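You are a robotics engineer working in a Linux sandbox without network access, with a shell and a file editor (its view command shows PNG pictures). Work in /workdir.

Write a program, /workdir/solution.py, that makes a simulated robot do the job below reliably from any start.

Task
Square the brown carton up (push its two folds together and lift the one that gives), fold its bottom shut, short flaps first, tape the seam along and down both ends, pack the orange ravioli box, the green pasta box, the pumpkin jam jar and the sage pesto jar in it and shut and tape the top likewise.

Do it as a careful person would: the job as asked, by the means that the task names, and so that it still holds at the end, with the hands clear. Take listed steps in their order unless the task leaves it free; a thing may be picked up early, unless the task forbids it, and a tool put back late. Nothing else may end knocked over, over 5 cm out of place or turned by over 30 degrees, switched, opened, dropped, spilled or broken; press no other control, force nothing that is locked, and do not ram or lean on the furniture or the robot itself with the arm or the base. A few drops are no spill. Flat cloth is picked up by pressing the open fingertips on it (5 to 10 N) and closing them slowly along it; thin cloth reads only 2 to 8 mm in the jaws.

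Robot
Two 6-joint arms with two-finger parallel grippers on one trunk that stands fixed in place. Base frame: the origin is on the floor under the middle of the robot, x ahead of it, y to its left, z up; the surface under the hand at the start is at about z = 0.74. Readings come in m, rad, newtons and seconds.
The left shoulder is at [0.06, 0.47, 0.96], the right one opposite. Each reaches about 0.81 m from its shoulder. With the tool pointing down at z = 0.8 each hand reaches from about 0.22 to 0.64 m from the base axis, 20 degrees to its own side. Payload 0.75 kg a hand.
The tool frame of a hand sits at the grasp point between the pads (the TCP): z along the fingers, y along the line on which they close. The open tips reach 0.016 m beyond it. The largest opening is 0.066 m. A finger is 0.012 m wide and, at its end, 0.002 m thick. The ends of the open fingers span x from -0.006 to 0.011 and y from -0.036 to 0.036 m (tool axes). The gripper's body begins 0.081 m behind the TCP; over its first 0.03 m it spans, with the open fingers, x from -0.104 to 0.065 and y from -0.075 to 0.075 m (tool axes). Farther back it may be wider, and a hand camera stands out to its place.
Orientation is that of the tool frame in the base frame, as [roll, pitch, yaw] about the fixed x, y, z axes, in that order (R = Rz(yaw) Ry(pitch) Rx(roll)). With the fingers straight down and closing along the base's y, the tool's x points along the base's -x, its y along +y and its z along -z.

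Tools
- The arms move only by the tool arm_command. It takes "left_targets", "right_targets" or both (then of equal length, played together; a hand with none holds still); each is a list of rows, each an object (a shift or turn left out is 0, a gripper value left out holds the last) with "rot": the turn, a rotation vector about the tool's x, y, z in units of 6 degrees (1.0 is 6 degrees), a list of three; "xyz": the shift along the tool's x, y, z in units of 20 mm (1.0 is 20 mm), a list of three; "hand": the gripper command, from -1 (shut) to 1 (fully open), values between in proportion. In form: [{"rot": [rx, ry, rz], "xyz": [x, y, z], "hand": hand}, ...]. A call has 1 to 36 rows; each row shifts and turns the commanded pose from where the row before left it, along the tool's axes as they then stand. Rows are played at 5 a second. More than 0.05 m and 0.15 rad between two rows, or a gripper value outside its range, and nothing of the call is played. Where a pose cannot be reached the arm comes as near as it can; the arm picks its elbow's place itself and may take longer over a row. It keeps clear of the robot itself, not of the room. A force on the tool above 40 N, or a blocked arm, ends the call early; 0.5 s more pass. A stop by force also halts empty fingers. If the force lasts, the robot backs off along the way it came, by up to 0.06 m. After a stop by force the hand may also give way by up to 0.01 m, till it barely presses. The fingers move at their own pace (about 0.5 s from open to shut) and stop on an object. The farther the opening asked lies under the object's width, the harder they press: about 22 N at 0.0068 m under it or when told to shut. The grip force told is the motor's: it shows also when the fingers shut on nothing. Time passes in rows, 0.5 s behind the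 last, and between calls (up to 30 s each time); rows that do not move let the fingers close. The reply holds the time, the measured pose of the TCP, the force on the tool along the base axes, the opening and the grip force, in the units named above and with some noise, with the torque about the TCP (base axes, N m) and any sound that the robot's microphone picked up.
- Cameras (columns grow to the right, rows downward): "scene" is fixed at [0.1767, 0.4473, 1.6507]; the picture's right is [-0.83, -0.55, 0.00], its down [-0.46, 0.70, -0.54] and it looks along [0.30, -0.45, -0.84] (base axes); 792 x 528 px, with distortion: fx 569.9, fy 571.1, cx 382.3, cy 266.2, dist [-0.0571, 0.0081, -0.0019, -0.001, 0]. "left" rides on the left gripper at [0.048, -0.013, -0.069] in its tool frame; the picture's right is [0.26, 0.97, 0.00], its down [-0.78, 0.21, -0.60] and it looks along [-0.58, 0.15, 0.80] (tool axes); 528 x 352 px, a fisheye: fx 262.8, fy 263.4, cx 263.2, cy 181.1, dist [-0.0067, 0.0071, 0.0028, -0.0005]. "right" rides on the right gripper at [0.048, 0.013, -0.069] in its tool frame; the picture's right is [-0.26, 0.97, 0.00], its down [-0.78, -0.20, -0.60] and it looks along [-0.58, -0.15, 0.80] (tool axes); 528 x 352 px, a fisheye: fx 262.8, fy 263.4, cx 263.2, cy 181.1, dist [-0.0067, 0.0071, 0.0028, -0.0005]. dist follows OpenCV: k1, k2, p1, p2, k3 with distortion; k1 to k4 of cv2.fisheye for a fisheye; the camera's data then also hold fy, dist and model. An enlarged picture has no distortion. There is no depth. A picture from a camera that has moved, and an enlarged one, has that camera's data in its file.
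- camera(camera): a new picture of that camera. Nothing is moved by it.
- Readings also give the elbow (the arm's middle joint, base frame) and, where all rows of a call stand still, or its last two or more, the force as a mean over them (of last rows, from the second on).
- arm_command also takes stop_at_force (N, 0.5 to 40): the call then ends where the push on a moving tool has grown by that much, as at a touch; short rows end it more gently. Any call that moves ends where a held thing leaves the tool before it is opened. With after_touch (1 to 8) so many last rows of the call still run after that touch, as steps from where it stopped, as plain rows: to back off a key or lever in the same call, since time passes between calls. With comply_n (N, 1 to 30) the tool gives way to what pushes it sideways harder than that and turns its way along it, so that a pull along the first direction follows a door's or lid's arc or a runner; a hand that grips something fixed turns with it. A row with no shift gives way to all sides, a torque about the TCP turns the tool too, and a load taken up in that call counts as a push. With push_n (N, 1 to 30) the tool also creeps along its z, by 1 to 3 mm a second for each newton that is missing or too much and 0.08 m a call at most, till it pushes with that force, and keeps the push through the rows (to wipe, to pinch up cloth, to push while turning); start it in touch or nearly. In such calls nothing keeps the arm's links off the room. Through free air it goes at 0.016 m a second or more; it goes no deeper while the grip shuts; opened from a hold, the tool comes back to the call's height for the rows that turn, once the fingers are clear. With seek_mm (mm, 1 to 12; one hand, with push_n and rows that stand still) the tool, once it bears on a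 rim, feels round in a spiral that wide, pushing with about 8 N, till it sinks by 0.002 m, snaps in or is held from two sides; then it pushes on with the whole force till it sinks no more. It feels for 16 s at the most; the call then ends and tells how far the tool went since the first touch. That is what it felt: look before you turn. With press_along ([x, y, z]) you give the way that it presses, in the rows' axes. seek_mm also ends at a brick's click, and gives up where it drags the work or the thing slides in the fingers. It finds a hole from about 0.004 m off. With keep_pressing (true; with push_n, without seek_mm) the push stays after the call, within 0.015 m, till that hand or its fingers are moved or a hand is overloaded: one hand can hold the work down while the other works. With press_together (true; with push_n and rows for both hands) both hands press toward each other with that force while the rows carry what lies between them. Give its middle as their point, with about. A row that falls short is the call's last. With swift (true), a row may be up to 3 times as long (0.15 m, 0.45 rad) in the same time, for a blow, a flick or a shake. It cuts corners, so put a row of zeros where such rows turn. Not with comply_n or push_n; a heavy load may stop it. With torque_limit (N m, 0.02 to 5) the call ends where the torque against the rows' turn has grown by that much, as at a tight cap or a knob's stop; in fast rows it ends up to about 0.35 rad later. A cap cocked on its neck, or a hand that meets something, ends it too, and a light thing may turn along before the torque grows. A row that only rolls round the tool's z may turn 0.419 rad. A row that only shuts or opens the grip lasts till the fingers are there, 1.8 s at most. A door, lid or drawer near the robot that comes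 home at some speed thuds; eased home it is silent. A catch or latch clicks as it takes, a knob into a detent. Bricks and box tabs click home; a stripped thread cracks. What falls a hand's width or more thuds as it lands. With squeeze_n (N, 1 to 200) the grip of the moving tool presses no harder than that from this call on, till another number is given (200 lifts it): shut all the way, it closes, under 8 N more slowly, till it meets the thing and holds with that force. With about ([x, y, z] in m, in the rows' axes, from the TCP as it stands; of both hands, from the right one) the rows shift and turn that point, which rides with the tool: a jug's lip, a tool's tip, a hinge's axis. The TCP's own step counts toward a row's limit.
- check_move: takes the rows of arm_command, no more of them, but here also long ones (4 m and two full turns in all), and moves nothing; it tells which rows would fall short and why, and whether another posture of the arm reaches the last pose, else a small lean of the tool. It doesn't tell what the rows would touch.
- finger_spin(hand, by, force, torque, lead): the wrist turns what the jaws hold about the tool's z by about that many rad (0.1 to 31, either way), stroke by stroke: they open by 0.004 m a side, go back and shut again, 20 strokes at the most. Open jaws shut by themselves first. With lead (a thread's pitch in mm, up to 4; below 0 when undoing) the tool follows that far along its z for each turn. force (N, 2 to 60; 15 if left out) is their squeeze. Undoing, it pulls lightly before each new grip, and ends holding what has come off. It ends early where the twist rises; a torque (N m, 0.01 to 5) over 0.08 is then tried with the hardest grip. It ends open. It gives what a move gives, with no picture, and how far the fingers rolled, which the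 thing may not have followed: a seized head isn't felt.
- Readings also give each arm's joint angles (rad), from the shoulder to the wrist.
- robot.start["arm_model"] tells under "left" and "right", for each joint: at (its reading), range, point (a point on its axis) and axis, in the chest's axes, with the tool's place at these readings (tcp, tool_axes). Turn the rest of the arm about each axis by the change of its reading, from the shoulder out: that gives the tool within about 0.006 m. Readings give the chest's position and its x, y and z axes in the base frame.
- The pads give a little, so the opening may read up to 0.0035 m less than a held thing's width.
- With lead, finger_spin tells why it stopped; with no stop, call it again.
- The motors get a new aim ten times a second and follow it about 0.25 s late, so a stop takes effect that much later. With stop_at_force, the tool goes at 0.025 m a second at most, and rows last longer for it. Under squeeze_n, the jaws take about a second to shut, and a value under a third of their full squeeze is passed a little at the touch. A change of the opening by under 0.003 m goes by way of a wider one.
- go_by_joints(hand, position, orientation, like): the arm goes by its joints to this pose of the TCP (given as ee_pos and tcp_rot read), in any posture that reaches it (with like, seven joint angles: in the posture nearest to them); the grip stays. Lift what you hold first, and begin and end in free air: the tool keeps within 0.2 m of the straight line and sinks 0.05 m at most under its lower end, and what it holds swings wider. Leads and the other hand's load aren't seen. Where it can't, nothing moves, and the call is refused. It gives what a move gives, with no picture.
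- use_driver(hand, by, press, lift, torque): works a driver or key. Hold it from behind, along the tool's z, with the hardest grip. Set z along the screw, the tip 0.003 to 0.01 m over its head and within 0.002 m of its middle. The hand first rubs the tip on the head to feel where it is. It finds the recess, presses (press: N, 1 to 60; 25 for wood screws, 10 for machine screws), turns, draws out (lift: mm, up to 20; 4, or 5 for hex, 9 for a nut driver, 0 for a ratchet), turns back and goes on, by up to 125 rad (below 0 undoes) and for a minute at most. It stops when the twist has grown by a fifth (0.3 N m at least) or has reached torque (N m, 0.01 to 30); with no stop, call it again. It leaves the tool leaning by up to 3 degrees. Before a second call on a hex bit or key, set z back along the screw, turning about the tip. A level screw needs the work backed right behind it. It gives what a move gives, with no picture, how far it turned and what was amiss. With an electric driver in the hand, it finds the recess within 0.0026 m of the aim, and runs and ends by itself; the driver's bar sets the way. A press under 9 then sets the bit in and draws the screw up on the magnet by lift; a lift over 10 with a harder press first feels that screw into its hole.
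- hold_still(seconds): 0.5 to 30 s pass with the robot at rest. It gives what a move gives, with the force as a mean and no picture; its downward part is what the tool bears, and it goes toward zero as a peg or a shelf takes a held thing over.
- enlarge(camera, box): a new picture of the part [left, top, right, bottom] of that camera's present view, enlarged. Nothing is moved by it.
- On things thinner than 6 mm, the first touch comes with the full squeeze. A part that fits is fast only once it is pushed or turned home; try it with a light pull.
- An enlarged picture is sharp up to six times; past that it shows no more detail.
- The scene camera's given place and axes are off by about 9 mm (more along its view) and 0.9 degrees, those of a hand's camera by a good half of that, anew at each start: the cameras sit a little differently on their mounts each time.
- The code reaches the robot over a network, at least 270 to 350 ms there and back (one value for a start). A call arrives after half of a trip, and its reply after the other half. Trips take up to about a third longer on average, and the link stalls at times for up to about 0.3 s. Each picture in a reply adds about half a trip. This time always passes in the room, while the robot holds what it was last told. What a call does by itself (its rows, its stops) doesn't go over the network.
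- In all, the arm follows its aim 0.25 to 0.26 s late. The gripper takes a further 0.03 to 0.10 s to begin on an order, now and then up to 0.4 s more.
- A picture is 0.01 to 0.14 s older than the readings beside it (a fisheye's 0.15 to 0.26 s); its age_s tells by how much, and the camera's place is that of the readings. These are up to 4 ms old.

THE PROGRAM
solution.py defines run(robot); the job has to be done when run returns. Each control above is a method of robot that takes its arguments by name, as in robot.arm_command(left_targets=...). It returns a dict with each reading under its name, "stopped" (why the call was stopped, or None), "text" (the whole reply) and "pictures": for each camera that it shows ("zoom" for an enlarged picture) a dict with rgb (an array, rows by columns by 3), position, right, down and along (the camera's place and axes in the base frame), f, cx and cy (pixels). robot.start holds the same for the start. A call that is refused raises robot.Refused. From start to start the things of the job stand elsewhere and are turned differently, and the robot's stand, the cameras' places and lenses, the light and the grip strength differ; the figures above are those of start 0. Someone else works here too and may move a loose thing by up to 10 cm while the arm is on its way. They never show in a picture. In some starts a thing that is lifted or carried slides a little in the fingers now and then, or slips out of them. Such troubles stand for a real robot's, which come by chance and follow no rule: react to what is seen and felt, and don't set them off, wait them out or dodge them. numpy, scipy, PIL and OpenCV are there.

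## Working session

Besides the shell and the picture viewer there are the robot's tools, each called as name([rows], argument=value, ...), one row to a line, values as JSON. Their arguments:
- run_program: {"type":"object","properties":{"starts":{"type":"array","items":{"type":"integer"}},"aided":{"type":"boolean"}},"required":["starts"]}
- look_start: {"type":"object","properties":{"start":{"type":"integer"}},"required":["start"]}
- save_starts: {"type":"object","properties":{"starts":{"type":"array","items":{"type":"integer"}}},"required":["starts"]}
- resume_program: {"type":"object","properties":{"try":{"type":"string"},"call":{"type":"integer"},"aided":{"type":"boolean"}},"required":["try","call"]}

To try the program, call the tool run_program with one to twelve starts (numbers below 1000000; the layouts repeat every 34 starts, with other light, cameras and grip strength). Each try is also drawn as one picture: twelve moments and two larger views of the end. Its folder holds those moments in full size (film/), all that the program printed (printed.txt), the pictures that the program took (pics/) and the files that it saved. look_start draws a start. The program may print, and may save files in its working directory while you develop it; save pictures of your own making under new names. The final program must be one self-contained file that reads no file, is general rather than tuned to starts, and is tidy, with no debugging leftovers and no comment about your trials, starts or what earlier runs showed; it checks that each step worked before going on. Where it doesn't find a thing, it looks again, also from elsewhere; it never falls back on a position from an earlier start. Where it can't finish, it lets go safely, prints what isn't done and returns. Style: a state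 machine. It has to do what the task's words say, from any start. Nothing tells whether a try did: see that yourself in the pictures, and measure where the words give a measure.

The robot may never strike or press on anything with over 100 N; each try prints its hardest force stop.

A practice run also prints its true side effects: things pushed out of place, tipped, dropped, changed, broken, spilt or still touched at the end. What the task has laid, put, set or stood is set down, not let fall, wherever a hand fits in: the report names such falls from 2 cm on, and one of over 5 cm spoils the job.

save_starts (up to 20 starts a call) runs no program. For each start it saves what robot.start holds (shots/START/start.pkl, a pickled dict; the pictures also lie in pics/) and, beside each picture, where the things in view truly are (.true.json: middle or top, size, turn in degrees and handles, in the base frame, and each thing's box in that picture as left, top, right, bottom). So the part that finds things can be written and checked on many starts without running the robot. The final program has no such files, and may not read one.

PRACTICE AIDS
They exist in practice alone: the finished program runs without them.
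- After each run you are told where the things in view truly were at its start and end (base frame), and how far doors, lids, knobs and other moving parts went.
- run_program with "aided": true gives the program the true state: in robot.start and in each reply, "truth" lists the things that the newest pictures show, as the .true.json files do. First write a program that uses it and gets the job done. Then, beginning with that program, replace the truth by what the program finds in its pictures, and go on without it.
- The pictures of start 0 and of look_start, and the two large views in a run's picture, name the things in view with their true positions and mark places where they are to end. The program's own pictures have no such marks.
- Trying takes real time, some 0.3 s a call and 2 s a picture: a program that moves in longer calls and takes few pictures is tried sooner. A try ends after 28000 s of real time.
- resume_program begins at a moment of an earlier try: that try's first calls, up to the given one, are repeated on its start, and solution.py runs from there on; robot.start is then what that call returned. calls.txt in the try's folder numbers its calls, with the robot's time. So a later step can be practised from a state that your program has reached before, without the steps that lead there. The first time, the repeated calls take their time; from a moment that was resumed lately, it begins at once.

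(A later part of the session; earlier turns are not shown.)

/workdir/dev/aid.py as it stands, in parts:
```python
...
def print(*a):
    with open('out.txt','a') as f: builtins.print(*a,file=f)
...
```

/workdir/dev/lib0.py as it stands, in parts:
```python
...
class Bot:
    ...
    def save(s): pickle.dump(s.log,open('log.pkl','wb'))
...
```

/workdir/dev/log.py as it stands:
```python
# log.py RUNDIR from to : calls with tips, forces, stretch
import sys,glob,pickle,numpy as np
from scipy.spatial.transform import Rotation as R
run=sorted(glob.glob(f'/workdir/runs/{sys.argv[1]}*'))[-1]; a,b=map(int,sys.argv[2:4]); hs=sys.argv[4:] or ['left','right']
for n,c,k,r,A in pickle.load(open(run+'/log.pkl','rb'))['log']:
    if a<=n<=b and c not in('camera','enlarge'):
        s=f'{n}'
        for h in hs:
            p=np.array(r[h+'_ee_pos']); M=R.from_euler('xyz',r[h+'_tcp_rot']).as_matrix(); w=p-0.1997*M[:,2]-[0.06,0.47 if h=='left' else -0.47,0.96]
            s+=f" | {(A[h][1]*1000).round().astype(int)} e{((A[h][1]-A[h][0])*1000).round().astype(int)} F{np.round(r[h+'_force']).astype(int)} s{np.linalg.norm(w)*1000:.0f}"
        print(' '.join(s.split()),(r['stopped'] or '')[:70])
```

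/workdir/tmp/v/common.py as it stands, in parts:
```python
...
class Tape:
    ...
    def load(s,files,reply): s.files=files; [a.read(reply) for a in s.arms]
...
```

```bash
cd /workdir && sed -n 254,350p src/b_eyes.py; ./o 061_start49 "turn_over" 120 150 | tail -45
```

```text
        """The x, y and yaw of a rigid shape, tried at yaws from a guess and within a reach in the pictures; or None."""
        values = self.search(shape, [np.add(guess, [0, 0, yaw]) for yaw in yaws], reach)
        values = self.search(shape, [values + [0, 0, yaw] for yaw in ((-6, 0, 6) if len(yaws) > 1 else (0,))], 8)
        values = self.align(shape, values, [0.02, 0.02, 10], [4, 3, 3, 2, 2, 1.5, 1.5, 1, 1])
        return values if self.shows(shape(values)) else None

    def locate_carton(self, guesses, yaws):
        """The carton that fits best, tried at yaws and corners from some guesses; or None."""
        fits = []
        for guess in guesses:
            shape, spread = carton_shape(guess.stance), [0.05, 0.05, 15, 10, *[8 if flap in guess.loose else 1 for flap in range(4)]]
            first = self.search(shape, [guess.values + yaw * np.eye(8)[2] for yaw in yaws], 30)
            for corner in guess.corner + np.array([0, -12, 12] if guess.corner > 14 else [0]):
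                values = self.search(shape, [np.array([*first[:2], first[2] + yaw, corner, *first[4:]]) for yaw in (-12, -6, 0, 6, 12)], 20)
                values = self.align(shape, values, spread, [4, 4, 3, 3, 2, 2, 1.5])
                fits.append((self.merit(shape(values)), values, self.errors, guess, shape, spread))
        _, values, self.errors, guess, shape, spread = max(fits, key=lambda fit: fit[0])
        for blurs in ([3, 2, 2, 1.5], [2, 1.5, 1.5, 1.2, 1, 1, 1]):
            for flap in guess.loose:
                options = [np.where(np.arange(8) == 4 + flap, angle, values) for angle in range(-100, 101, 5)]
                values = max(options, key=lambda option: self.merit(shape(option)) - 0.4 * abs(option[4 + flap] - guess.flaps[flap]))
            values = self.align(shape, values, spread, blurs)
        box = Carton(Place([*values[:2], 0], values[2]), guess.stance, max(2, values[3]), values[4:], guess.taped)
        return box if self.shows(shape(values)) else None


class Eyes:
    """Finds things with the hand cameras, and learns as it goes by how much these are off their readings."""

    def __init__(self, rig):
        self.rig = rig
        self.errors, self.doubt = np.zeros(12), np.diag(np.tile(CAMERA_DOUBT, 2) ** 2)
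        self.last = None                                # the sight in which something was last found
        self.tables = {}                                # the table's colour in each camera
        self.mounts = {"left": NONE, "right": NONE}     # how far each camera sits from its given place on the hand

    def calibrate(self):
        """Tell the cameras' places from the fingers, which alone stay dark over changing backgrounds."""
        arms = self.rig.arms
        rounds = [[View(arm, self.rig.robot.start["pictures"][arm.name]) for arm in arms]]
        rounds += [self.look(arms, np.array([x, y, TABLE]), 0.52).views for x, y in ((0.5, -0.05), (0.48, -0.3), (0.38, -0.18))]
        for arm, views in zip(arms, zip(*rounds)):
            self.mounts[arm.name] = views[-1].finger_shift(np.max([view.light for view in views], axis=0))
            self.tables[arm.name] = views[-1].table_warmth()

    def view(self, arm):
        return View(arm, self.rig.call("camera", camera=arm.name)["pictures"][arm.name], self.mounts[arm.name])

    @staticmethod
    def link(arms):
        """What takes both cameras' errors, in their tools' axes, to those of some arms in the base's axes."""
        return np.vstack([np.kron([[arm.side > 0, arm.side < 0]], block_diag(arm.axes, arm.axes)) for arm in arms])

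    def sight(self, arms, slack=1):
        link = self.link(arms)
        return Sight([self.view(arm) for arm in arms], link @ self.errors,
                     link @ self.doubt @ link.T + np.diag(np.tile(slack * POSTURE_DOUBT, len(arms)) ** 2))

    def look(self, arms, target, distance):
        """Point the cameras of some arms at a target."""
        rig = self.rig
        rig.rise(CLEAR, arms)
        rig.enter([viewing(arm, target, distance) if arm in arms else None for arm in rig.arms])
        return self.sight(arms)

    def close_look(self, arm):
        """A look from where a hand is. What it finds is placed as that hand has to be told, but for the height."""
        spin = level(self.link([arm]) @ self.errors)
        return Sight([self.view(arm)], np.append(spin, np.cross(spin, arm.axes @ lens(arm))),
                     np.diag(np.square([0.015, 0.015, 0.001, 0.0003, 0.0003, 0.006])))

    def tinted(self, sight, name, *others):
        sight.errors = sight.expected
        for view in sight.views:
            view.focus(name, self.tables[view.arm.name], others)
        return sight

    def learn(self, sight):
        """Take in what a sight has shown of its cameras' errors."""
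        gain = self.doubt @ self.link([view.arm for view in sight.views]).T @ np.linalg.inv(sight.doubt)
        self.errors = self.errors + gain @ (sight.errors - sight.expected)
        self.doubt = self.doubt + gain @ (sight.left_doubt - sight.doubt) @ gain.T + 0.1 * np.diag(np.tile(POSTURE_DOUBT, 2) ** 2)

    def find(self, what, arms, guess, height, distance, locate):
        """Look for a thing with locate(sight, guess), also from elsewhere, and once more if it shows off to a side."""
        for aside in ELSEWHERE:
            aim = Place(guess.middle + aside, guess.yaw)
            for again in (False, True):
                self.last = self.look(arms, at_height(aim.middle, height), distance)
                found = locate(self.last, aim)
                if found is None:
                    break
                if again or norm(level(found.middle - aim.middle)) < 0.06:
                    return found
                aim = found
        raise Trouble(f"the {what} is not to be seen")

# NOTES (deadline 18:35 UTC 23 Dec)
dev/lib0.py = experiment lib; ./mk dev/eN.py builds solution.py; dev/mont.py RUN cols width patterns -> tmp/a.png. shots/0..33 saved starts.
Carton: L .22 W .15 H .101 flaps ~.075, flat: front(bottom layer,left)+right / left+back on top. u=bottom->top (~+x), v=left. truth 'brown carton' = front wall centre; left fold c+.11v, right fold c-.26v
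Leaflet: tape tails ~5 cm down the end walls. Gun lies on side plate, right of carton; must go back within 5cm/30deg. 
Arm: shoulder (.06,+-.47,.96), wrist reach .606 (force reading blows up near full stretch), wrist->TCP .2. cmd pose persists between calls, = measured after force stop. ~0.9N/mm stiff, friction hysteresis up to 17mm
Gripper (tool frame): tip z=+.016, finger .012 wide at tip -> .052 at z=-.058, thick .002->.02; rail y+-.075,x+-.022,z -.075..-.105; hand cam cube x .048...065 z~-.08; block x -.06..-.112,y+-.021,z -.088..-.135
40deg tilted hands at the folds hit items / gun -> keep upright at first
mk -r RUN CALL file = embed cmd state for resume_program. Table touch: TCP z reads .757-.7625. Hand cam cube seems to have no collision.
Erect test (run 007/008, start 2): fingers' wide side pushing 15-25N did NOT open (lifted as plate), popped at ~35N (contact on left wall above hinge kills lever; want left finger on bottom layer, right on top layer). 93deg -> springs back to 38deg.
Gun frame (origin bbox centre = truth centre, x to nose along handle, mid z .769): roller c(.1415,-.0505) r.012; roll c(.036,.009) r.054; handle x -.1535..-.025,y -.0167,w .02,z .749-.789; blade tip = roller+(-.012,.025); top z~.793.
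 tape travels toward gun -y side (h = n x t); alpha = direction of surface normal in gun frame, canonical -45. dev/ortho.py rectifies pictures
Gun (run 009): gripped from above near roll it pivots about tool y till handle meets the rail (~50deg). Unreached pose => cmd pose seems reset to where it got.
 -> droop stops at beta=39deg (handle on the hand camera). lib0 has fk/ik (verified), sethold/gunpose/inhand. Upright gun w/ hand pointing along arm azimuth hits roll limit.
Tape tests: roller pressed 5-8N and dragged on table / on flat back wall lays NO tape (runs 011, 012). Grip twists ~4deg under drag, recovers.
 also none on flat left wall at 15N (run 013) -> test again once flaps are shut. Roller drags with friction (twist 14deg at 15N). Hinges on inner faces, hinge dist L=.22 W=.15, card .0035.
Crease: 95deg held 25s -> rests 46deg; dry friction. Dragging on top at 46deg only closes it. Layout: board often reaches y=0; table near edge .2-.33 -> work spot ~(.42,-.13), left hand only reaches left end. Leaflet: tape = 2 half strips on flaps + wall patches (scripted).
Rail in lean plane (25deg) lands on jars 11cm away (46N spike). Near items: rail parallel to fold, lean<=25. Long thinking costs real time (check date).
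== next_good > pack [771] 1353s 2681r
 [775] good_in green r [364 47] 140 err [0 14 0] 5 t0
 [779] good_in green r [360 45] 139 err [-4 12 0] 4 t0
[785] gripped 50 ftf=-70 lw=88 | [384 -159 792] 1 t90
[789] above ftf=-70 lw=88 | [384 -159 792] 1 t90
[792] in ftf=-70 lw=88 | [384 -162 792] 1 t90
[795] out ftf=-69 lw=88 gr[5 -78 -25]t0 | [384 -162 792] 1 t90
== pack > review [795] 1396s 2747r
 [799] carton U [379 -164] 1 93 [1 -71 0 4] err [-5 -2 2] 0 5 [0 -1 0 4]
== review > next_good [799] 1402s 2757r
 [801] good_in pumpkin l [328 218] 0 err [-1 0 0] 15 t0
== next_good > bring_near [801] 1407s 2763r
 [805] good_in pumpkin l [333 217] 0 err [4 -1 0] 15 t0
 [807] good_in pumpkin l [331 218] 0 err [2 0 0] 15 t0
[812] gripped 48
[812] relay [360 30 764] 90.0
== bring_near > next_good [818] 1438s 2813r
 [821] good_in pumpkin l [352 25] 90 err [-5 -1 0] 15 t0
== next_good > pack [821] 1444s 2820r
 [827] good_in pumpkin r [355 36] 90 err [-2 10 0] 15 t0
 [830] good_in pumpkin r [355 35] 90 err [-2 9 0] 15 t0
[835] gripped 49 ftf=-69 lw=88 | [384 -162 792] 1 t90
[839] above ftf=-69 lw=88 | [384 -162 792] 1 t90
[842] in ftf=-69 lw=88 | [384 -162 792] 1 t90
[845] out ftf=-69 lw=88 gr[5 -78 -25]t0 pu[39 -8 -25]t0 | [384 -162 792] 1 t90
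== pack > review [845] 1484s 2885r
 [849] carton U [380 -163] 1 92 [1 -71 0 4] err [-5 -1 2] 0 5 [0 -1 0 4]
== review > next_good [849] 1490s 2895r
 [851] good_in sage l [416 195] 0 err [-2 -2 0] 15 t0
== next_good > bring_near [851] 1494s 2899r
 [857] good_in sage l [421 196] 0 err [3 -1 0] 15 t0
 [860] good_in sage l [420 197] 0 err [2 0 0] 15 t0
[863] gripped 49
[863] relay [360 30 764] 90.0
== bring_near > next_good [869] 1527s 2944r
 [872] good_in sage l [355 29] 90 err [-4 -1 0] 15 t0
== next_good > pack [872] 1533s 2953r
 [877] good_in sage r [358 40] 90 err [-1 10 0] 15 t0
 [879] good_in sage r [357 39] 90 err [-2 9 0] 15 t0
[883] gripped 49 ftf=-69 lw=88 | [384 -162 792] 1 t90
[887] above ftf=-69 lw=88 | [384 -162 792] 1 t90
[890] in ftf=-69 lw=88 | [384 -162 792] 1 t90
[893] out ftf=-69 lw=88 gr[5 -78 -25]t0 sa[-38 -10 -25]t0 | [384 -162 792] 1 t90
== pack > review [893] 1570s 3010r
TIMEOUT
```

```bash
cd /workdir && for s in 38 40 41 42 44 46 47 49 50 51 52 53; do echo "-- $s"; tr -s ' ' < runs/061_start$s/out.txt | sed 's/\[ /[/g; s/ e \[.*//' | grep -E "^\[[0-9]+\] (span|given|deep)" | awk '/span/{printf "\n%s",$0;next}{printf " %s %s %s",$2,$3,$4}' | head -5 | cut -c1-150; echo; done; grep "==" runs/061_start49/out.txt | awk '{print $2,$6}' | tr '\n' ';'
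```

```text
-- 38

[106] span 23.0 [-1 1 0] [-5 3 1] [-2. 8. 9.] [4. -22. -4.] given 19 96 given 24  deep 164 

-- 40

[42] span 19.0 [5 4 0] [1 1 1] [-9. 20. 10.] [-6. -18. 3.] given 2 98
[73] span 18.0 [0 2 0] [-1 0 -1] [5. 4. 7.] [-9. -20. 4.] given 2 96
[108] span 20.0 [4 -2 3] [1 0 0] [-3. 15. 7.] [-3. -22. 1.]
[140] span 15.0 [3 1 0] [-1 -2 0] [-10. 22. 15.] [-4. -22. 2.] given 2 99

-- 41

[38] span 26.0 [3 4 0] [-1 11 2] [4. 7. 9.] [-4. -13. -2.] given 15 103 given 19  deep 168 

-- 42

[49] span 20.0 [-1 1 0] [-5 3 2] [-4. 12. 12.] [8. -20. -5.] given 21 97 given 27  deep 165 

-- 44

[50] span 16.0 [0 3 0] [-7 0 1] [1. 7. 9.] [1. -21. -5.] given 4 98
[72] span 18.0 [0 2 0] [-8 0 0] [-0. 10. 8.] [0. -21. -7.] given 3 100
[103] span 17.0 [1 2 0] [-6 0 1] [1. 5. 12.] [3. -18. -6.] given 5 99 given 9 
[136] span 15.0 [0 1 0] [-3 -1 2] [1. 10. 20.] [6. -19. -3.] given 6 98 given 9 

-- 46

[32] span 22.0 [0 1 0] [-6 2 0] [-2. 9. 11.] [-1. -21. 0.] given 11 98 given 16  deep 168 

-- 47

[42] span 24.0 [-1 1 0] [-2 6 0] [-2. 10. 7.] [-6. -20. 4.] given 18 94 given 23  deep 165 

-- 49

[35] span 22.0 [-1 1 0] [-6 7 -1] [-3. 5. 10.] [19. -14. -5.] given 23 100 deep 158 

-- 50

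[49] span 26.0 [5 2 5] [-3 15 1] [-1. 8. 4.] [-3. -14. 2.]
[79] span 22.0 [-1 -1 0] [-1 7 1] [-4. 10. 6.] [-5. -17. 4.] given 18 95 given 24  deep 164 

-- 51

[75] span 26.0 [-4 1 0] [-5 13 3] [-1. 9. 6.] [7. -16. -0.] given 0 91
[97] span 26.0 [0 0 0] [-4 12 0] [-4. 10. 12.] [5. -18. -2.] given 22 100 given 28  deep 158  deep 159  deep 161  deep 160  deep 161  deep 158  deep 1

-- 52

[39] span 23.0 [-1 2 -1] [-1 2 1] [-0. 6. 10.] [8. -18. -5.] given 22 102 deep 168 

-- 53

[55] span 23.0 [2 3 0] [-6 6 2] [-1. 15. 16.] [2. -23. -7.] given 9 100 given 13  deep 163 

survey 25s;draw_near 25s;square_up 174s;review 180s;stand_up 204s;review 208s;line_up 260s;fold_short_flap 293s;fold_short_flap 327s;fold_short_flap 327s;fold_far_flap 364s;fold_near_flap 378s;hold_flaps 398s;fetch_gun 425s;tape_start 479s;recover 480s;return_gun 510s;review 510s;straighten_gun 538s;review 544s;line_up 544s;fold_short_flap 544s;fold_far_flap 568s;fold_near_flap 582s;hold_flaps 604s;fetch_gun 629s;tape_start 728s;hold_beside 744s;tape_end 838s;cut 841s;return_gun 868s;review 868s;straighten_gun 895s;review 906s;line_up 906s;hold_seam 914s;fetch_gun 938s;tape_start 989s;hold_beside 1008s;tape_end 1013s;cut 1016s;return_gun 1046s;review 1046s;straighten_gun 1071s;review 1082s;turn_over 1154s;review 1157s;spread_flap 1184s;review 1189s;next_good 1194s;bring_near 1224s;next_good 1230s;pack 1273s;review 1279s;next_good 1284s;bring_near 1312s;next_good 1319s;bring_near 1349s;next_good 1353s;pack 1396s;review 1402s;next_good 1407s;bring_near 1438s;next_good 1444s;pack 1484s;review 1490s;next_good 1494s;bring_near 1527s;next_good 1533s;pack 1570s;
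```

```bash
cd /workdir && ./o 061_start40 "survey" 34 150; ls runs/061_start40 runs/061_start40/film; cat runs/061_start40/printed.txt | tail -20
```

```text
--- runs/061_start40
== survey > draw_near [17] 18s 56r
 [28] carton L [372 -185] -3 2 [0 0 0 0] err [-8 4 72] -1 0 [0 0 0 0]
== draw_near > square_up [28] 36s 96r
[40] planted 4 382
[42] span 19.0 [5 4 0] [1 1 1] [-9 20 10] [-6 -18 3]
[43] given 2 98 [-5 16 11] [-2 -10 -5]
== square_up > review [46] 72s 164r
 [50] carton L [380 -172] -1 3 [0 0 0 0] err [-6 4 72] 0 1 [0 0 0 0]
== review > draw_near [50] 78s 182r
[50] goal [0 -15 0] 0
 [62] carton L [378 -184] -1 2 [1 0 0 0] err [-7 4 72] -1 0 [0 0 0 0]
== draw_near > square_up [62] 97s 219r
[71] planted 4 382
[73] span 18.0 [0 2 0] [-1 0 -1] [5 4 7] [-9 -20 4]
[74] given 2 96 [4 5 7] [-2 -9 -6]
== square_up > review [77] 130s 284r
 [81] carton L [375 -162] -1 2 [1 0 0 0] err [-8 3 72] -1 0 [0 0 0 0]
== review > draw_near [81] 136s 299r
[81] goal [-15 -15 0] 0
 [95] carton L [360 -176] -1 3 [1 0 0 0] err [-8 2 72] -1 1 [0 0 0 0]
== draw_near > square_up [95] 158s 340r
[106] planted 3 378
[108] span 20.0 [4 -2 3] [1 0 0] [-3 15 7] [-3 -22 1]
== square_up > review [110] 184s 382r
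 [114] carton L [362 -154] 0 2 [1 0 0 0] err [-9 2 72] -1 0 [0 0 0 0]
== review > draw_near [114] 190s 397r
[114] goal [0 -30 0] 0
 [126] carton L [361 -181] 0 2 [1 0 0 0] err [-9 3 72] -1 0 [0 0 0 0]
== draw_near > square_up [126] 209s 437r
[138] planted 3 381
[140] span 15.0 [3 1 0] [-1 -2 0] [-10 22 15] [-4 -22 2]
[141] given 2 99 [-7 19 15] [-2 -9 -6]
== square_up > review [144] 245s 503r
 [148] carton L [362 -174] 0 3 [2 0 1 0] err [-8 2 72] -1 1 [0 0 0 0]
runs/061_start40:
calls.txt
film
film.png
log.pkl
out.txt
pics
printed.txt
solution.py

runs/061_start40/film:
00_0s.png
01_36s.png
02_57s.png
03_97s.png
04_141s.png
05_176s.png
06_251s.png
07_315s.png
08_432s.png
09_591s.png
10_658s.png
11_758s.png
```

```bash
cd /workdir && for s in 38 41 42 44 46 47 49 50 51 52 53; do tr -s ' ' < runs/061_start$s/out.txt | sed 's/\[ /[/g; s/\. / /g' | grep -E "^\[[0-9]+\] given [0-9-]+ [0-9]" | head -2 | sed "s/^/$s /" | cut -c1-150; done; python3 dev/log.py 061_start44 130 139; python3 dev/log.py 061_start42 46 52; ./o 061_start51 "survey" 42 140
```

```text
38 [107] given 19 96 [-1 8 6.] [1 -6 -3.] e [-1 2 0] [-7 20 -3]
41 [39] given 15 103 [3 7 6.] [-1 -4 -6.] e [6 7 0] [-3 19 4]
42 [50] given 21 97 [1 6 9.] [-0 -4 -5.] e [-1 1 0] [-11 20 -2]
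44 [51] given 4 98 [2 7 6.] [1 -6 -6.] e [0 3 0] [-6 5 -1]
44 [73] given 3 100 [-1 9 7.] [0 -8 -6.] e [0 2 0] [-5 5 1]
46 [33] given 11 98 [1 4 3.] [-1 -5 -6.] e [1 0 0] [-6 10 -1]
47 [43] given 18 94 [-3 8 4.] [0 -5 -6.] e [-1 2 0] [-11 17 -4]
49 [36] given 23 100 [-2 5 5.] [4 -7 -2.] e [1 2 0] [-12 24 1]
50 [80] given 18 95 [-2 8 4.] [1 -6 -6.] e [-1 -1 -1] [-7 18 -4]
51 [76] given 0 91 [-2 14 9.] [1 -22 -1.] e [-2 6 0] [-6 2 -8]
51 [98] given 22 100 [-3 11 12.] [0 -8 -2.] e [1 3 0] [-9 25 1]
52 [40] given 22 102 [1 5 6.] [-1 -5 -5.] e [0 3 0] [-10 25 3]
53 [56] given 9 100 [-1 9 10.] [0 -5 -6.] e [2 1 0] [-4 10 1]
130 | [324 -37 740] e[-1 2 -2] F[ 0 2 10] s500 | [ 359 -454 743] e[-1 0 1] F[-3 -2 14] s306 
131 | [324 -36 740] e[0 0 0] F[ 5 -5 12] s498 | [ 356 -453 748] e[-3 1 -1] F[ 1 1 -7] s306 
132 | [324 -36 740] e[0 0 0] F[ 5 -5 11] s498 | [ 357 -453 747] e[-2 1 1] F[ 0 -1 4] s305 
133 | [324 -36 740] e[0 0 0] F[ 5 -4 11] s497 | [ 360 -421 747] e[4 0 0] F[ 8 -1 -5] s303 
134 | [324 -36 740] e[0 1 0] F[-1 3 8] s497 | [ 355 -415 748] e[-1 -2 1] F[ 2 -9 -4] s300 
135 | [324 -35 740] e[0 1 0] F[-2 11 17] s497 | [ 353 -414 748] e[-3 -1 1] F[ 5 -19 -6] s300 
136 | [324 -35 740] e[0 1 0] F[ 1 10 20] s497 | [ 353 -414 748] e[-3 -1 2] F[ 6 -19 -3] s299 
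137 | [325 -36 740] e[1 1 0] F[ 0 7 16] s497 | [ 349 -394 841] e[-6 8 -1] F[ 0 -4 -6] s312 
138 | [325 -36 740] e[1 1 0] F[ 0 7 14] s497 | [ 346 -390 846] e[-9 10 -1] F[ 0 -6 -5] s313 
139 | [324 -36 740] e[1 1 0] F[-5 11 4] s497 | [ 351 -407 796] e[-4 3 -1] F[ 1 -2 5] s304 
46 | [420 -8 744] e[-1 0 0] F[ 8 -10 1] s528 | [ 499 -388 746] e[4 0 1] F[10 0 -5] s447 
47 | [420 -8 744] e[-1 1 0] F[ 7 -7 2] s528 | [ 493 -377 746] e[0 3 1] F[10 -3 -6] s446 
48 | [420 -8 744] e[-1 1 0] F[-3 10 7] s528 | [ 491 -377 747] e[-3 3 1] F[ 7 -14 -5] s445 
49 | [421 -7 744] e[-1 1 0] F[-4 12 12] s528 | [ 489 -377 748] e[-5 3 2] F[ 8 -20 -5] s445 
50 | [421 -7 744] e[-1 1 0] F[1 6 9] s527 | [ 480 -343 839] e[-11 20 -2] F[ 0 -4 -5] s453 
51 | [420 -7 744] e[-1 1 0] F[1 7 8] s527 | [ 478 -335 847] e[-13 27 2] F[ 2 -7 0] s453 
52 | [422 -8 744] e[ 1 -1 0] F[ 5 -1 -2] s527 | [ 485 -339 844] e[1 0 4] F[ 9 -4 2] s450 
--- runs/061_start51
== survey > draw_near [28] 30s 90r
 [42] carton L [475 -187] 9 3 [0 1 1 0] err [-4 -7 72] 0 1 [0 0 0 0]
== draw_near > square_up [42] 53s 137r
 ! 47 [] row 2 (right hand):  52 N (the reading
 ! 48 [] row 4 (right hand):  46 N (the reading
square_up: something is in a hand's way
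== square_up > recover [48] 67s 158r
== recover > review [53] 78s 177r
 [56] carton L [476 -188] 9 4 [0 0 0 0] err [-4 -8 72] 0 2 [0 0 0 0]
== review > draw_near [56] 81s 189r
== draw_near > square_up [56] 81s 189r
[69] planted 6 373
[71] planted 7 372
[73] planted 6 372
[75] span 26.0 [-4 1 0] [-5 13 3] [-1 9 6] [7 -16 -0]
[76] given 0 91 [-2 14 9] [1 -22 -1]
== square_up > review [79] 130s 279r
 [83] carton L [479 -164] 8 4 [0 0 0 0] err [-3 -7 71] 0 2 [0 0 0 0]
== review > draw_near [83] 137s 297r
== draw_near > square_up [83] 137s 298r
[95] planted 3 371
[97] span 26.0 [0 0 0] [-4 12 0] [-4 10 12] [5 -18 -2]
[98] given 22 100 [-3 11 12] [0 -8 -2]
[99] given 28
[103] deep 158
[110] eased [-5 10 24] [-8 -19 -3]
== square_up > review [113] 298s 649r
 [117] carton L [470 -108] 5 20 [0 0 0 0] err [1 -7 50] -1 1 [0 0 0 0]
== review > square_up [117] 304s 660r
[132] deep 159
[139] eased [0 -1 4] [-12 -8 -2]
== square_up > review [142] 451s 811r
 [146] carton L [457 -89] 1 25 [0 0 0 0] err [2 -7 44] 0 1 [0 0 0 0]
== review > square_up [146] 457s 822r
[154] deep 161
 ! 161 [] row 3 (left hand):  40 N 
[161] eased [-4 3 0] [5 3 2]
== square_up > review [164] 594s 1059r
 [168] carton L [451 -63] -4 26 [0 0 0 0] err [3 -6 42] 1 0 [0 0 0 0]
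== review > square_up [168] 599s 1069r
[179] deep 160
[186] eased [1 3 8] [-11 -12 -1]
```

```bash
cd /workdir && ls runs/061_start51/film; python3 dev/log.py 061_start51 95 113; python3 dev/log.py 061_start49 35 50; python3 - <<'E'
from PIL import Image
import glob
fs=sorted(glob.glob('runs/061_start51/film/*'))[1:7]
ims=[Image.open(f).convert('RGB') for f in fs]; print(ims[0].size)
w=520;h=int(w*ims[0].height/ims[0].width)
W=Image.new('RGB',(3*w,2*h))
for j,im in enumerate(ims): W.paste(im.resize((w,h)),((j%3)*w,(j//3)*h))
W.save('tmp/a.png')
E
```

```text
00_0s.png
01_37s.png
02_72s.png
03_112s.png
04_164s.png
05_304s.png
06_412s.png
07_619s.png
08_944s.png
09_1174s.png
10_1385s.png
11_1638s.png
95 | [449 46 743] e[0 0 0] F[ 3 -2 6] s512 | [ 498 -322 746] e[-2 7 -1] F[ 6 1 -2] s457 
96 | [449 46 743] e[0 0 0] F[-2 8 10] s512 | [ 498 -318 746] e[-3 11 0] F[ 7 -7 -2] s456 
97 | [449 46 743] e[0 0 0] F[-4 10 12] s512 | [ 496 -317 747] e[-4 12 0] F[ 5 -18 -2] s456 
98 | [450 48 743] e[1 3 0] F[-3 11 12] s512 | [ 488 -279 842] e[-9 25 1] F[ 0 -8 -2] s465 
99 | [450 48 743] e[1 3 0] F[-3 12 11] s512 | [ 486 -269 851] e[-10 33 5] F[ 2 -10 3] s467 
100 | [451 46 744] e[ 2 -3 0] F[ 4 -2 -3] s512 | [ 493 -278 844] e[-3 6 2] F[-10 -4 1] s469 
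101 | [450 16 839] e[-3 -3 -6] F[ 1 -1 -6] s508 | [ 489 -238 872] e[0 1 6] F[-7 -6 -3] s484 
102 | [456 -22 895] e[-2 -4 1] F[-9 9 0] s533 | [ 488 -227 876] e[0 1 5] F[-1 -2 0] s486 
103 | [464 -69 931] e[-2 -2 0] F[-9 10 2] s542 | [ 487 -217 878] e[2 0 4] F[ 1 -2 4] s474 
104 | [464 -72 929] e[-1 -5 -1] F[-3 2 2] s543 | [ 486 -217 873] e[ 0 -1 0] F[ 0 -2 2] s473 
105 | [464 -72 927] e[-2 -5 -3] F[-2 1 1] s543 | [ 486 -218 871] e[ 0 -1 -2] F[-1 -2 0] s472 
106 | [464 -72 925] e[-2 -5 -5] F[0 1 0] s543 | [ 485 -217 870] e[-1 -1 -3] F[-1 -1 1] s472 
107 | [464 -72 924] e[-2 -4 -6] F[ 1 1 -2] s543 | [ 485 -217 870] e[-1 -1 -4] F[-1 -2 1] s472 
108 | [456 -18 886] e[-2 -2 -7] F[ 11 -10 -3] s511 | [ 485 -211 874] e[ 0 -1 -2] F[-12 -8 0] s493 
109 | [458 20 853] e[ 5 -2 11] F[0 1 7] s473 | [ 486 -212 878] e[ 2 -10 -6] F[ -9 -11 -1] s497 
110 | [462 35 816] e[12 -8 34] F[-5 10 24] s457 | [ 489 -216 884] e[ 6 -20 -7] F[ -8 -19 -3] s502 
111 | [452 61 785] e[4 0 8] F[1 2 9] s441 | [ 484 -204 887] e[ 1 -8 -4] F[-3 -7 -2] s503 
112 | [439 83 785] e[ -6 2 -23] F[ 7 -6 -8] s426 | [ 484 -215 900] e[-3 11 -1] F[11 5 -1] s498 
113 | [436 102 825] e[ -6 1 -23] F[ 6 -4 -6] s414 | [ 486 -233 941] e[-4 13 0] F[-1 0 -6] s506 
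35 | [412 102 742] e[-1 1 0] F[-3 5 10] s438 | [ 534 -248 748] e[-6 7 -1] F[ 19 -14 -5] s524 
36 | [413 103 742] e[1 2 0] F[-2 5 5] s437 | [ 521 -212 845] e[-12 24 1] F[ 4 -7 -2] s534 
37 | [414 103 742] e[ 1 0 -1] F[ 1 -1 -4] s438 | [ 528 -215 840] e[0 6 6] F[ 3 -4 6] s533 
38 | [428 83 835] e[ 6 5 -4] F[-3 7 -4] s433 | [ 515 -173 876] e[ 4 -1 11] F[ 0 -6 1] s544 
39 | [439 45 891] e[4 3 0] F[-5 5 -3] s460 | [ 511 -159 882] e[ 5 1 12] F[-5 -7 0] s546 
40 | [453 -6 930] e[1 1 0] F[-7 8 2] s473 | [ 508 -148 887] e[ 6 1 13] F[ 7 -3 11] s536 
41 | [455 -9 934] e[ 3 -2 4] F[-2 4 5] s475 | [ 507 -150 884] e[ 5 -1 11] F[ 0 -5 9] s535 
42 | [456 -10 935] e[ 3 -2 5] F[-1 3 5] s475 | [ 507 -150 884] e[ 4 -1 10] F[ 1 -6 10] s535 
43 | [456 -10 936] e[ 3 -3 6] F[-1 3 6] s475 | [ 507 -150 882] e[ 4 -1 9] F[ 2 -5 8] s535 
44 | [456 -10 937] e[ 4 -3 7] F[-1 4 6] s475 | [ 506 -150 882] e[4 0 8] F[ 1 -5 8] s535 
45 | [442 44 901] e[ 6 3 10] F[5 2 5] s439 | [ 502 -142 884] e[2 0 8] F[-11 -11 8] s550 
46 | [428 86 840] e[ 6 8 -1] F[-2 11 8] s391 | [ 501 -136 888] e[3 0 5] F[ -9 -10 9] s554 
47 | [416 104 777] e[ 0 5 -5] F[1 5 4] s369 | [ 499 -131 890] e[ 3 -2 -1] F[-2 -5 10] s555 
48 | [406 110 778] e[-3 -5 1] F[ 7 -6 -5] s356 | [ 498 -131 891] e[ 2 -1 -1] F[-1 -5 11] s555 
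49 | [399 129 805] e[-4 -5 -2] F[ 5 -4 -8] s338 | [ 499 -157 883] e[ -7 1 -18] F[13 8 -2] s551 
50 | [393 148 846] e[-3 -5 -1] F[ 6 -3 -6] s323 | [ 507 -176 921] e[ -5 1 -20] F[ 1 1 -5] s560 
(640, 400)
```

View /workdir/tmp/a.png

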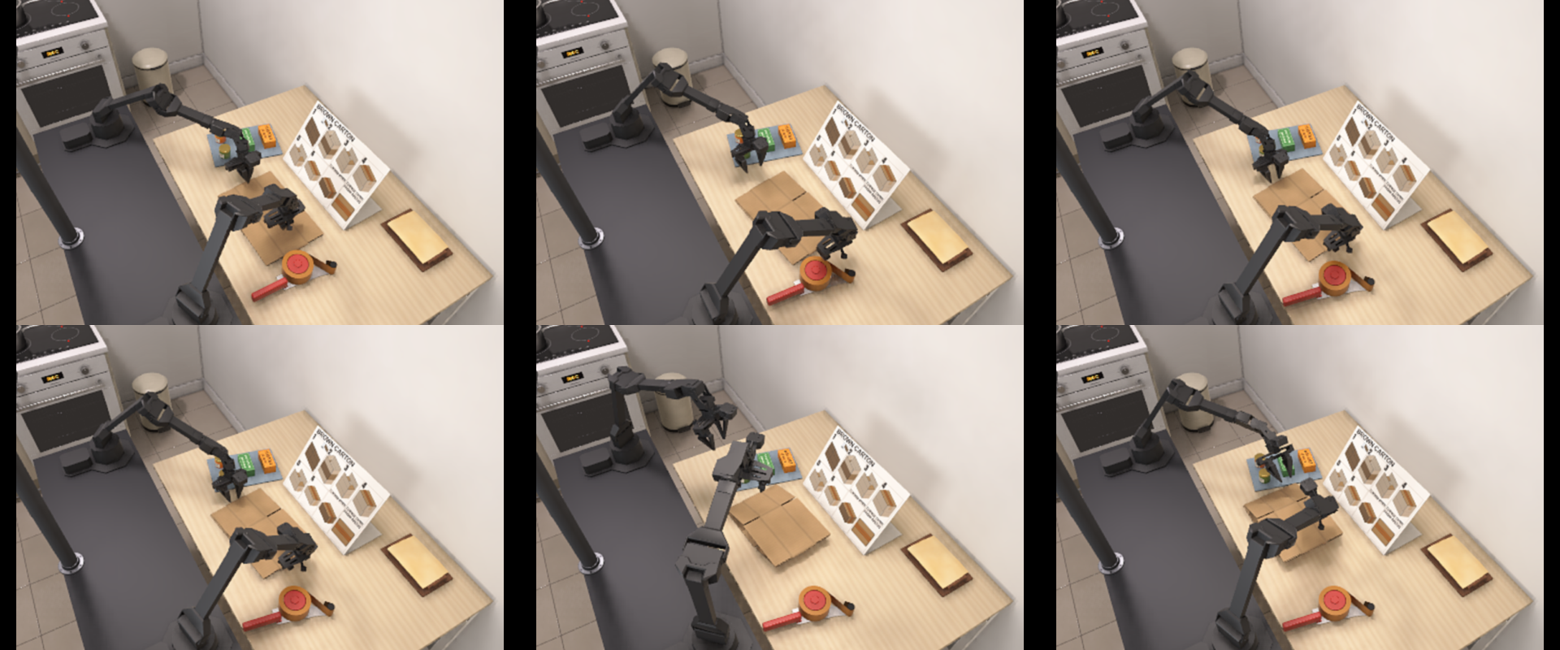

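```bash
cd /workdir && ./o 061_start52 "eased" 30 130; ./o 061_start53 "eased" 22 130; grep -h -A1 "laid" runs/061_start4[12679]/out.txt | grep gun_in | cut -c1-90; grep -h "swung" runs/06[01]*/out.txt | awk '{printf "%s ",$3}'
```

```text
--- runs/061_start52
[51] eased [1 3 5] [-8 -8 7]
== square_up > review [54] 183s 376r
 [58] carton L [451 -68] 15 71 [0 -1 0 0] err [-8 0 4] 0 0 [0 0 0 0]
== review > stand_up [58] 190s 391r
[61] astride 12
[65] swung 5
 ! 67 [] row 3 (right hand): the held thing left the tool; the commanded pose is now the
[67] down
== stand_up > review [68] 214s 441r
 [75] carton O [616 -94] 10 74 [2 14 0 -5] err [-6 -1 -1] 0 0 [4 -1 0 0]
== review > line_up [75] 224s 467r
 [85] carton O [412 -177] 43 80 [1 14 2 -6] err [-8 8 -1] 0 1 [2 -1 2 0]
 [95] carton O [394 -168] 39 80 [1 14 2 -6] err [-8 6 -1] 0 1 [2 -1 2 0]
[101] pushed
 [107] carton O [399 -181] 38 92 [0 10 2 -5] err [-8 7 -1] 0 1 [2 -1 2 0]
== line_up > fold_short_flap [107] 291s 603r
 ! 113 [] row 3 (right hand):  40 N (the reading
fold_short_flap: a short flap jams
== fold_short_flap > recover [113] 305s 629r
== recover > review [118] 316s 650r
 [121] carton O [372 -146] 5 85 [6 8 -1 1] err [-13 -2 -1] -1 1 [6 -4 0 2]
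== review > line_up [121] 319s 664r
 [131] carton O [398 -173] 39 85 [0 11 1 -2] err [-9 7 -1] 0 0 [2 -1 2 -1]
[138] pushed
 [144] carton O [401 -181] 38 91 [0 9 1 -2] err [-8 7 -1] 0 0 [2 -1 2 0]
== line_up > fold_short_flap [144] 364s 736r
 ! 150 [] row 3 (right hand):  40 N (the reading
fold_short_flap: a short flap jams
== fold_short_flap > recover [150] 377s 753r
== recover > review [155] 388s 770r
--- runs/061_start53
[68] eased [3 -3 3] [1 -0 -7]
== square_up > review [71] 214s 443r
 [75] carton L [374 -187] -9 64 [0 -1 0 0] err [-2 -14 3] -2 -1 [0 0 0 0]
== review > square_up [75] 220s 458r
 ! 82 [] row 5 (left hand):  40 N 
== square_up > review [83] 239s 491r
 [87] carton L [386 -190] -11 78 [0 0 0 0] err [-1 -12 -3] -2 -1 [0 0 0 0]
== review > stand_up [87] 244s 505r
[90] astride 24
[94] swung 9
 ! 96 [] row 1 (right hand): the held thing left the tool; the commanded pose is now the
[96] down
== stand_up > review [97] 269s 554r
 [101] carton L [355 -203] 2 88 [0 0 0 0] err [-3 -9 0] -2 1 [0 0 0 0]
== review > stand_up [101] 273s 567r
[104] astride 12
[108] swung 0
[110] down
== stand_up > review [111] 298s 604r
 [115] carton L [355 -203] 2 88 [0 1 0 0] err [-3 -8 0] -2 1 [0 0 0 0]
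== review > stand_up [115] 302s 614r
[118] astride 12
   [365] gun_in [ 443 -433] 20 err [1 2 0] 4 t0
   [591] gun_in [ 453 -434] 21 err [2 5 0] 4 t0
   [710] gun_in [ 442 -431] 21 err [0 2 0] 5 t0
   [833] gun_in [ 444 -431] 19 err [1 2 0] 4 t0
   [466] gun_in [ 538 -538] 7 err [-1  0  0] 5 t0
   [683] gun_in [ 538 -533] 4 err [-2  1  0] 4 t0
   [384] gun_in [ 427 -501] 25 err [2 2 0] 3 t0
   [482] gun_in [ 424 -502] 26 err [3 2 0] 4 t0
   [585] gun_in [ 429 -503] 27 err [3 2 0] 4 t0
   [681] gun_in [ 429 -503] 26 err [2 1 0] 4 t0
   [448] gun_in [ 467 -447] 17 err [ 5 -3  0] 1 t0
   [575] gun_in [ 470 -451] 17 err [ 5 -4  0] 1 t0
   [696] gun_in [ 469 -450] 19 err [ 5 -4  0] 1 t0
   [813] gun_in [ 469 -447] 17 err [ 5 -3  0] 1 t0
   [251] gun_in [ 439 -351] 35 err [ 1 11  0] 4 t0
   [511] gun_in [ 436 -351] 34 err [ 2 11  0] 4 t0
   [616] gun_in [ 437 -352] 36 err [ 2 10  0] 4 t0
2 2 2 3 2 2 2 2 2 2 2 2 3 3 2 5 9 0 0 0 0 
```

```bash
cd /workdir && python3 dev/log.py 061_start52 59 68 right; python3 dev/log.py 061_start52 108 113; python3 dev/log.py 061_start53 88 96 right; for s in 41 42 46 47 49; do grep -B3 -m1 "gun up" runs/061_start$s/out.txt | grep gun_in | tail -1| cut -c1-70;  done; python3 - <<'E'
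import pickle,numpy as np
from scipy.spatial.transform import Rotation as R
for s,(a,b) in {'52':(110,113),'49':(0,0)}.items():
  for n,c,k,r,A in pickle.load(open(f'runs/061_start{s}/log.pkl','rb'))['log']:
    if a<=n<=b and 'right_joint angles' in r: print(n,np.round(r['right_joint angles'],2),r['right_force'],r['right_ft_torque'])
E
ls runs/061_start52/film runs/061_start53/film | tr '\n' ' '
```

```text
59 | [ 315 -130 1000] e[1 0 2] F[ 3 10 -3] s272 
60 | [ 313 -130 899] e[-1 0 2] F[2 3 5] s253 
61 | [ 357 -119 886] e[ 0 0 -3] F[-4 -7 4] s279 
62 | [ 361 -117 901] e[ 1 1 -2] F[-1 -2 -8] s282 
63 | [ 362 -117 902] e[ 1 1 -1] F[-1 0 -8] s283 
64 | [ 418 -143 1011] e[ 0 -1 -1] F[-7 -6 -4] s422 
65 | [ 478 -167 1020] e[ 0 -2 1] F[-17 -10 -6] s578 
66 | [ 481 -170 1000] e[ 3 -4 19] F[13 4 19] s565 
67 | [ 475 -164 978] e[-2 1 12] F[-10 -5 -5] s556 stopped in row 3 (right hand): the held thing left the tool; the comma
68 | [ 474 -161 979] e[-1 3 1] F[1 0 2] s556 
108 | [ 308 -65 1033] e[-1 2 3] F[-4 13 -3] s547 | [ 485 -296 1030] e[ 1 -6 0] F[-16 -2 -6] s562 
109 | [308 -66 886] e[-1 1 0] F[ 1 -1 4] s496 | [ 485 -290 956] e[ 1 0 -1] F[3 1 5] s533 
110 | [329 -87 884] e[ 2 1 -1] F[-7 13 0] s524 | [ 484 -290 953] e[ 0 0 -4] F[4 0 4] s532 
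111 | [327 -88 884] e[ 0 1 -2] F[-6 13 1] s525 | [ 467 -270 955] e[ 5 -8 -1] F[21 -3 4] s520 
112 | [320 -89 880] e[-6 0 -5] F[-7 11 3] s524 | [ 463 -268 953] e[ 14 -23 7] F[ 27 -15 10] s509 
113 | [319 -88 879] e[-8 1 -6] F[-3 5 -1] s523 | [ 464 -269 947] e[ 19 -30 22] F[-2 -2 -2] s505 stopped in row 3 (right hand): the force on the tool passed its limit 
88 | [ 239 -181 1000] e[ 3 -3 -2] F[-1 1 3] s258 
89 | [ 237 -179 903] e[0 0 1] F[1 0 5] s240 
90 | [ 281 -186 895] e[0 1 1] F[-1 1 4] s234 
91 | [ 285 -187 908] e[1 0 0] F[ 0 5 -7] s233 
92 | [ 285 -187 908] e[1 0 0] F[-1 5 -6] s232 
93 | [ 358 -163 1015] e[-1 3 -1] F[-4 -6 0] s369 
94 | [ 439 -140 1034] e[ 1 5 13] F[-7 -4 8] s550 
95 | [ 435 -144 994] e[-2 1 13] F[1 0 8] s525 
96 | [ 434 -145 989] e[-3 0 23] F[-6 -3 -1] s524 stopped in row 1 (right hand): the held thing left the tool; the comma
   [192] gun_in [ 445 -449] 1 err [2 4 0] 4 t0
   [236] gun_in [ 532 -537] -10 err [0 1 0] 4 t0
   [183] gun_in [ 420 -501] 26 err [3 2 0] 3 t0
   [198] gun_in [ 468 -463] -3 err [ 4 -4  0] 1 t0
   [190] gun_in [ 450 -380] 3 err [ 3 13  0] 2 t0
110 [ 0.18  0.55  0.    1.19  0.49  1.68 -0.5 ] [4.4, 0.0, 3.6] [0.03, 0.18, 0.11]
111 [ 0.23  0.49  0.    1.27  0.49  1.62 -0.45] [21.4, -2.6, 3.5] [-0.03, 0.17, 0.12]
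112 [ 0.24  0.44  0.    1.34  0.49  1.55 -0.44] [27.0, -15.2, 10.1] [-0.21, 0.15, 0.16]
113 [ 0.24  0.44  0.    1.36  0.49  1.52 -0.45] [-2.1, -2.3, -2.4] [0.09, -0.25, -0.13]
runs/061_start52/film: 00_0s.png 01_24s.png 02_48s.png 03_119s.png 04_195s.png 05_244s.png 06_320s.png 07_399s.png 08_494s.png 09_612s.png 10_756s.png 11_920s.png  runs/061_start53/film: 00_0s.png 01_18s.png 02_35s.png 03_53s.png 04_73s.png 05_94s.png 06_150s.png 07_213s.png 08_250s.png 09_294s.png 10_347s.png 11_398s.png 
```

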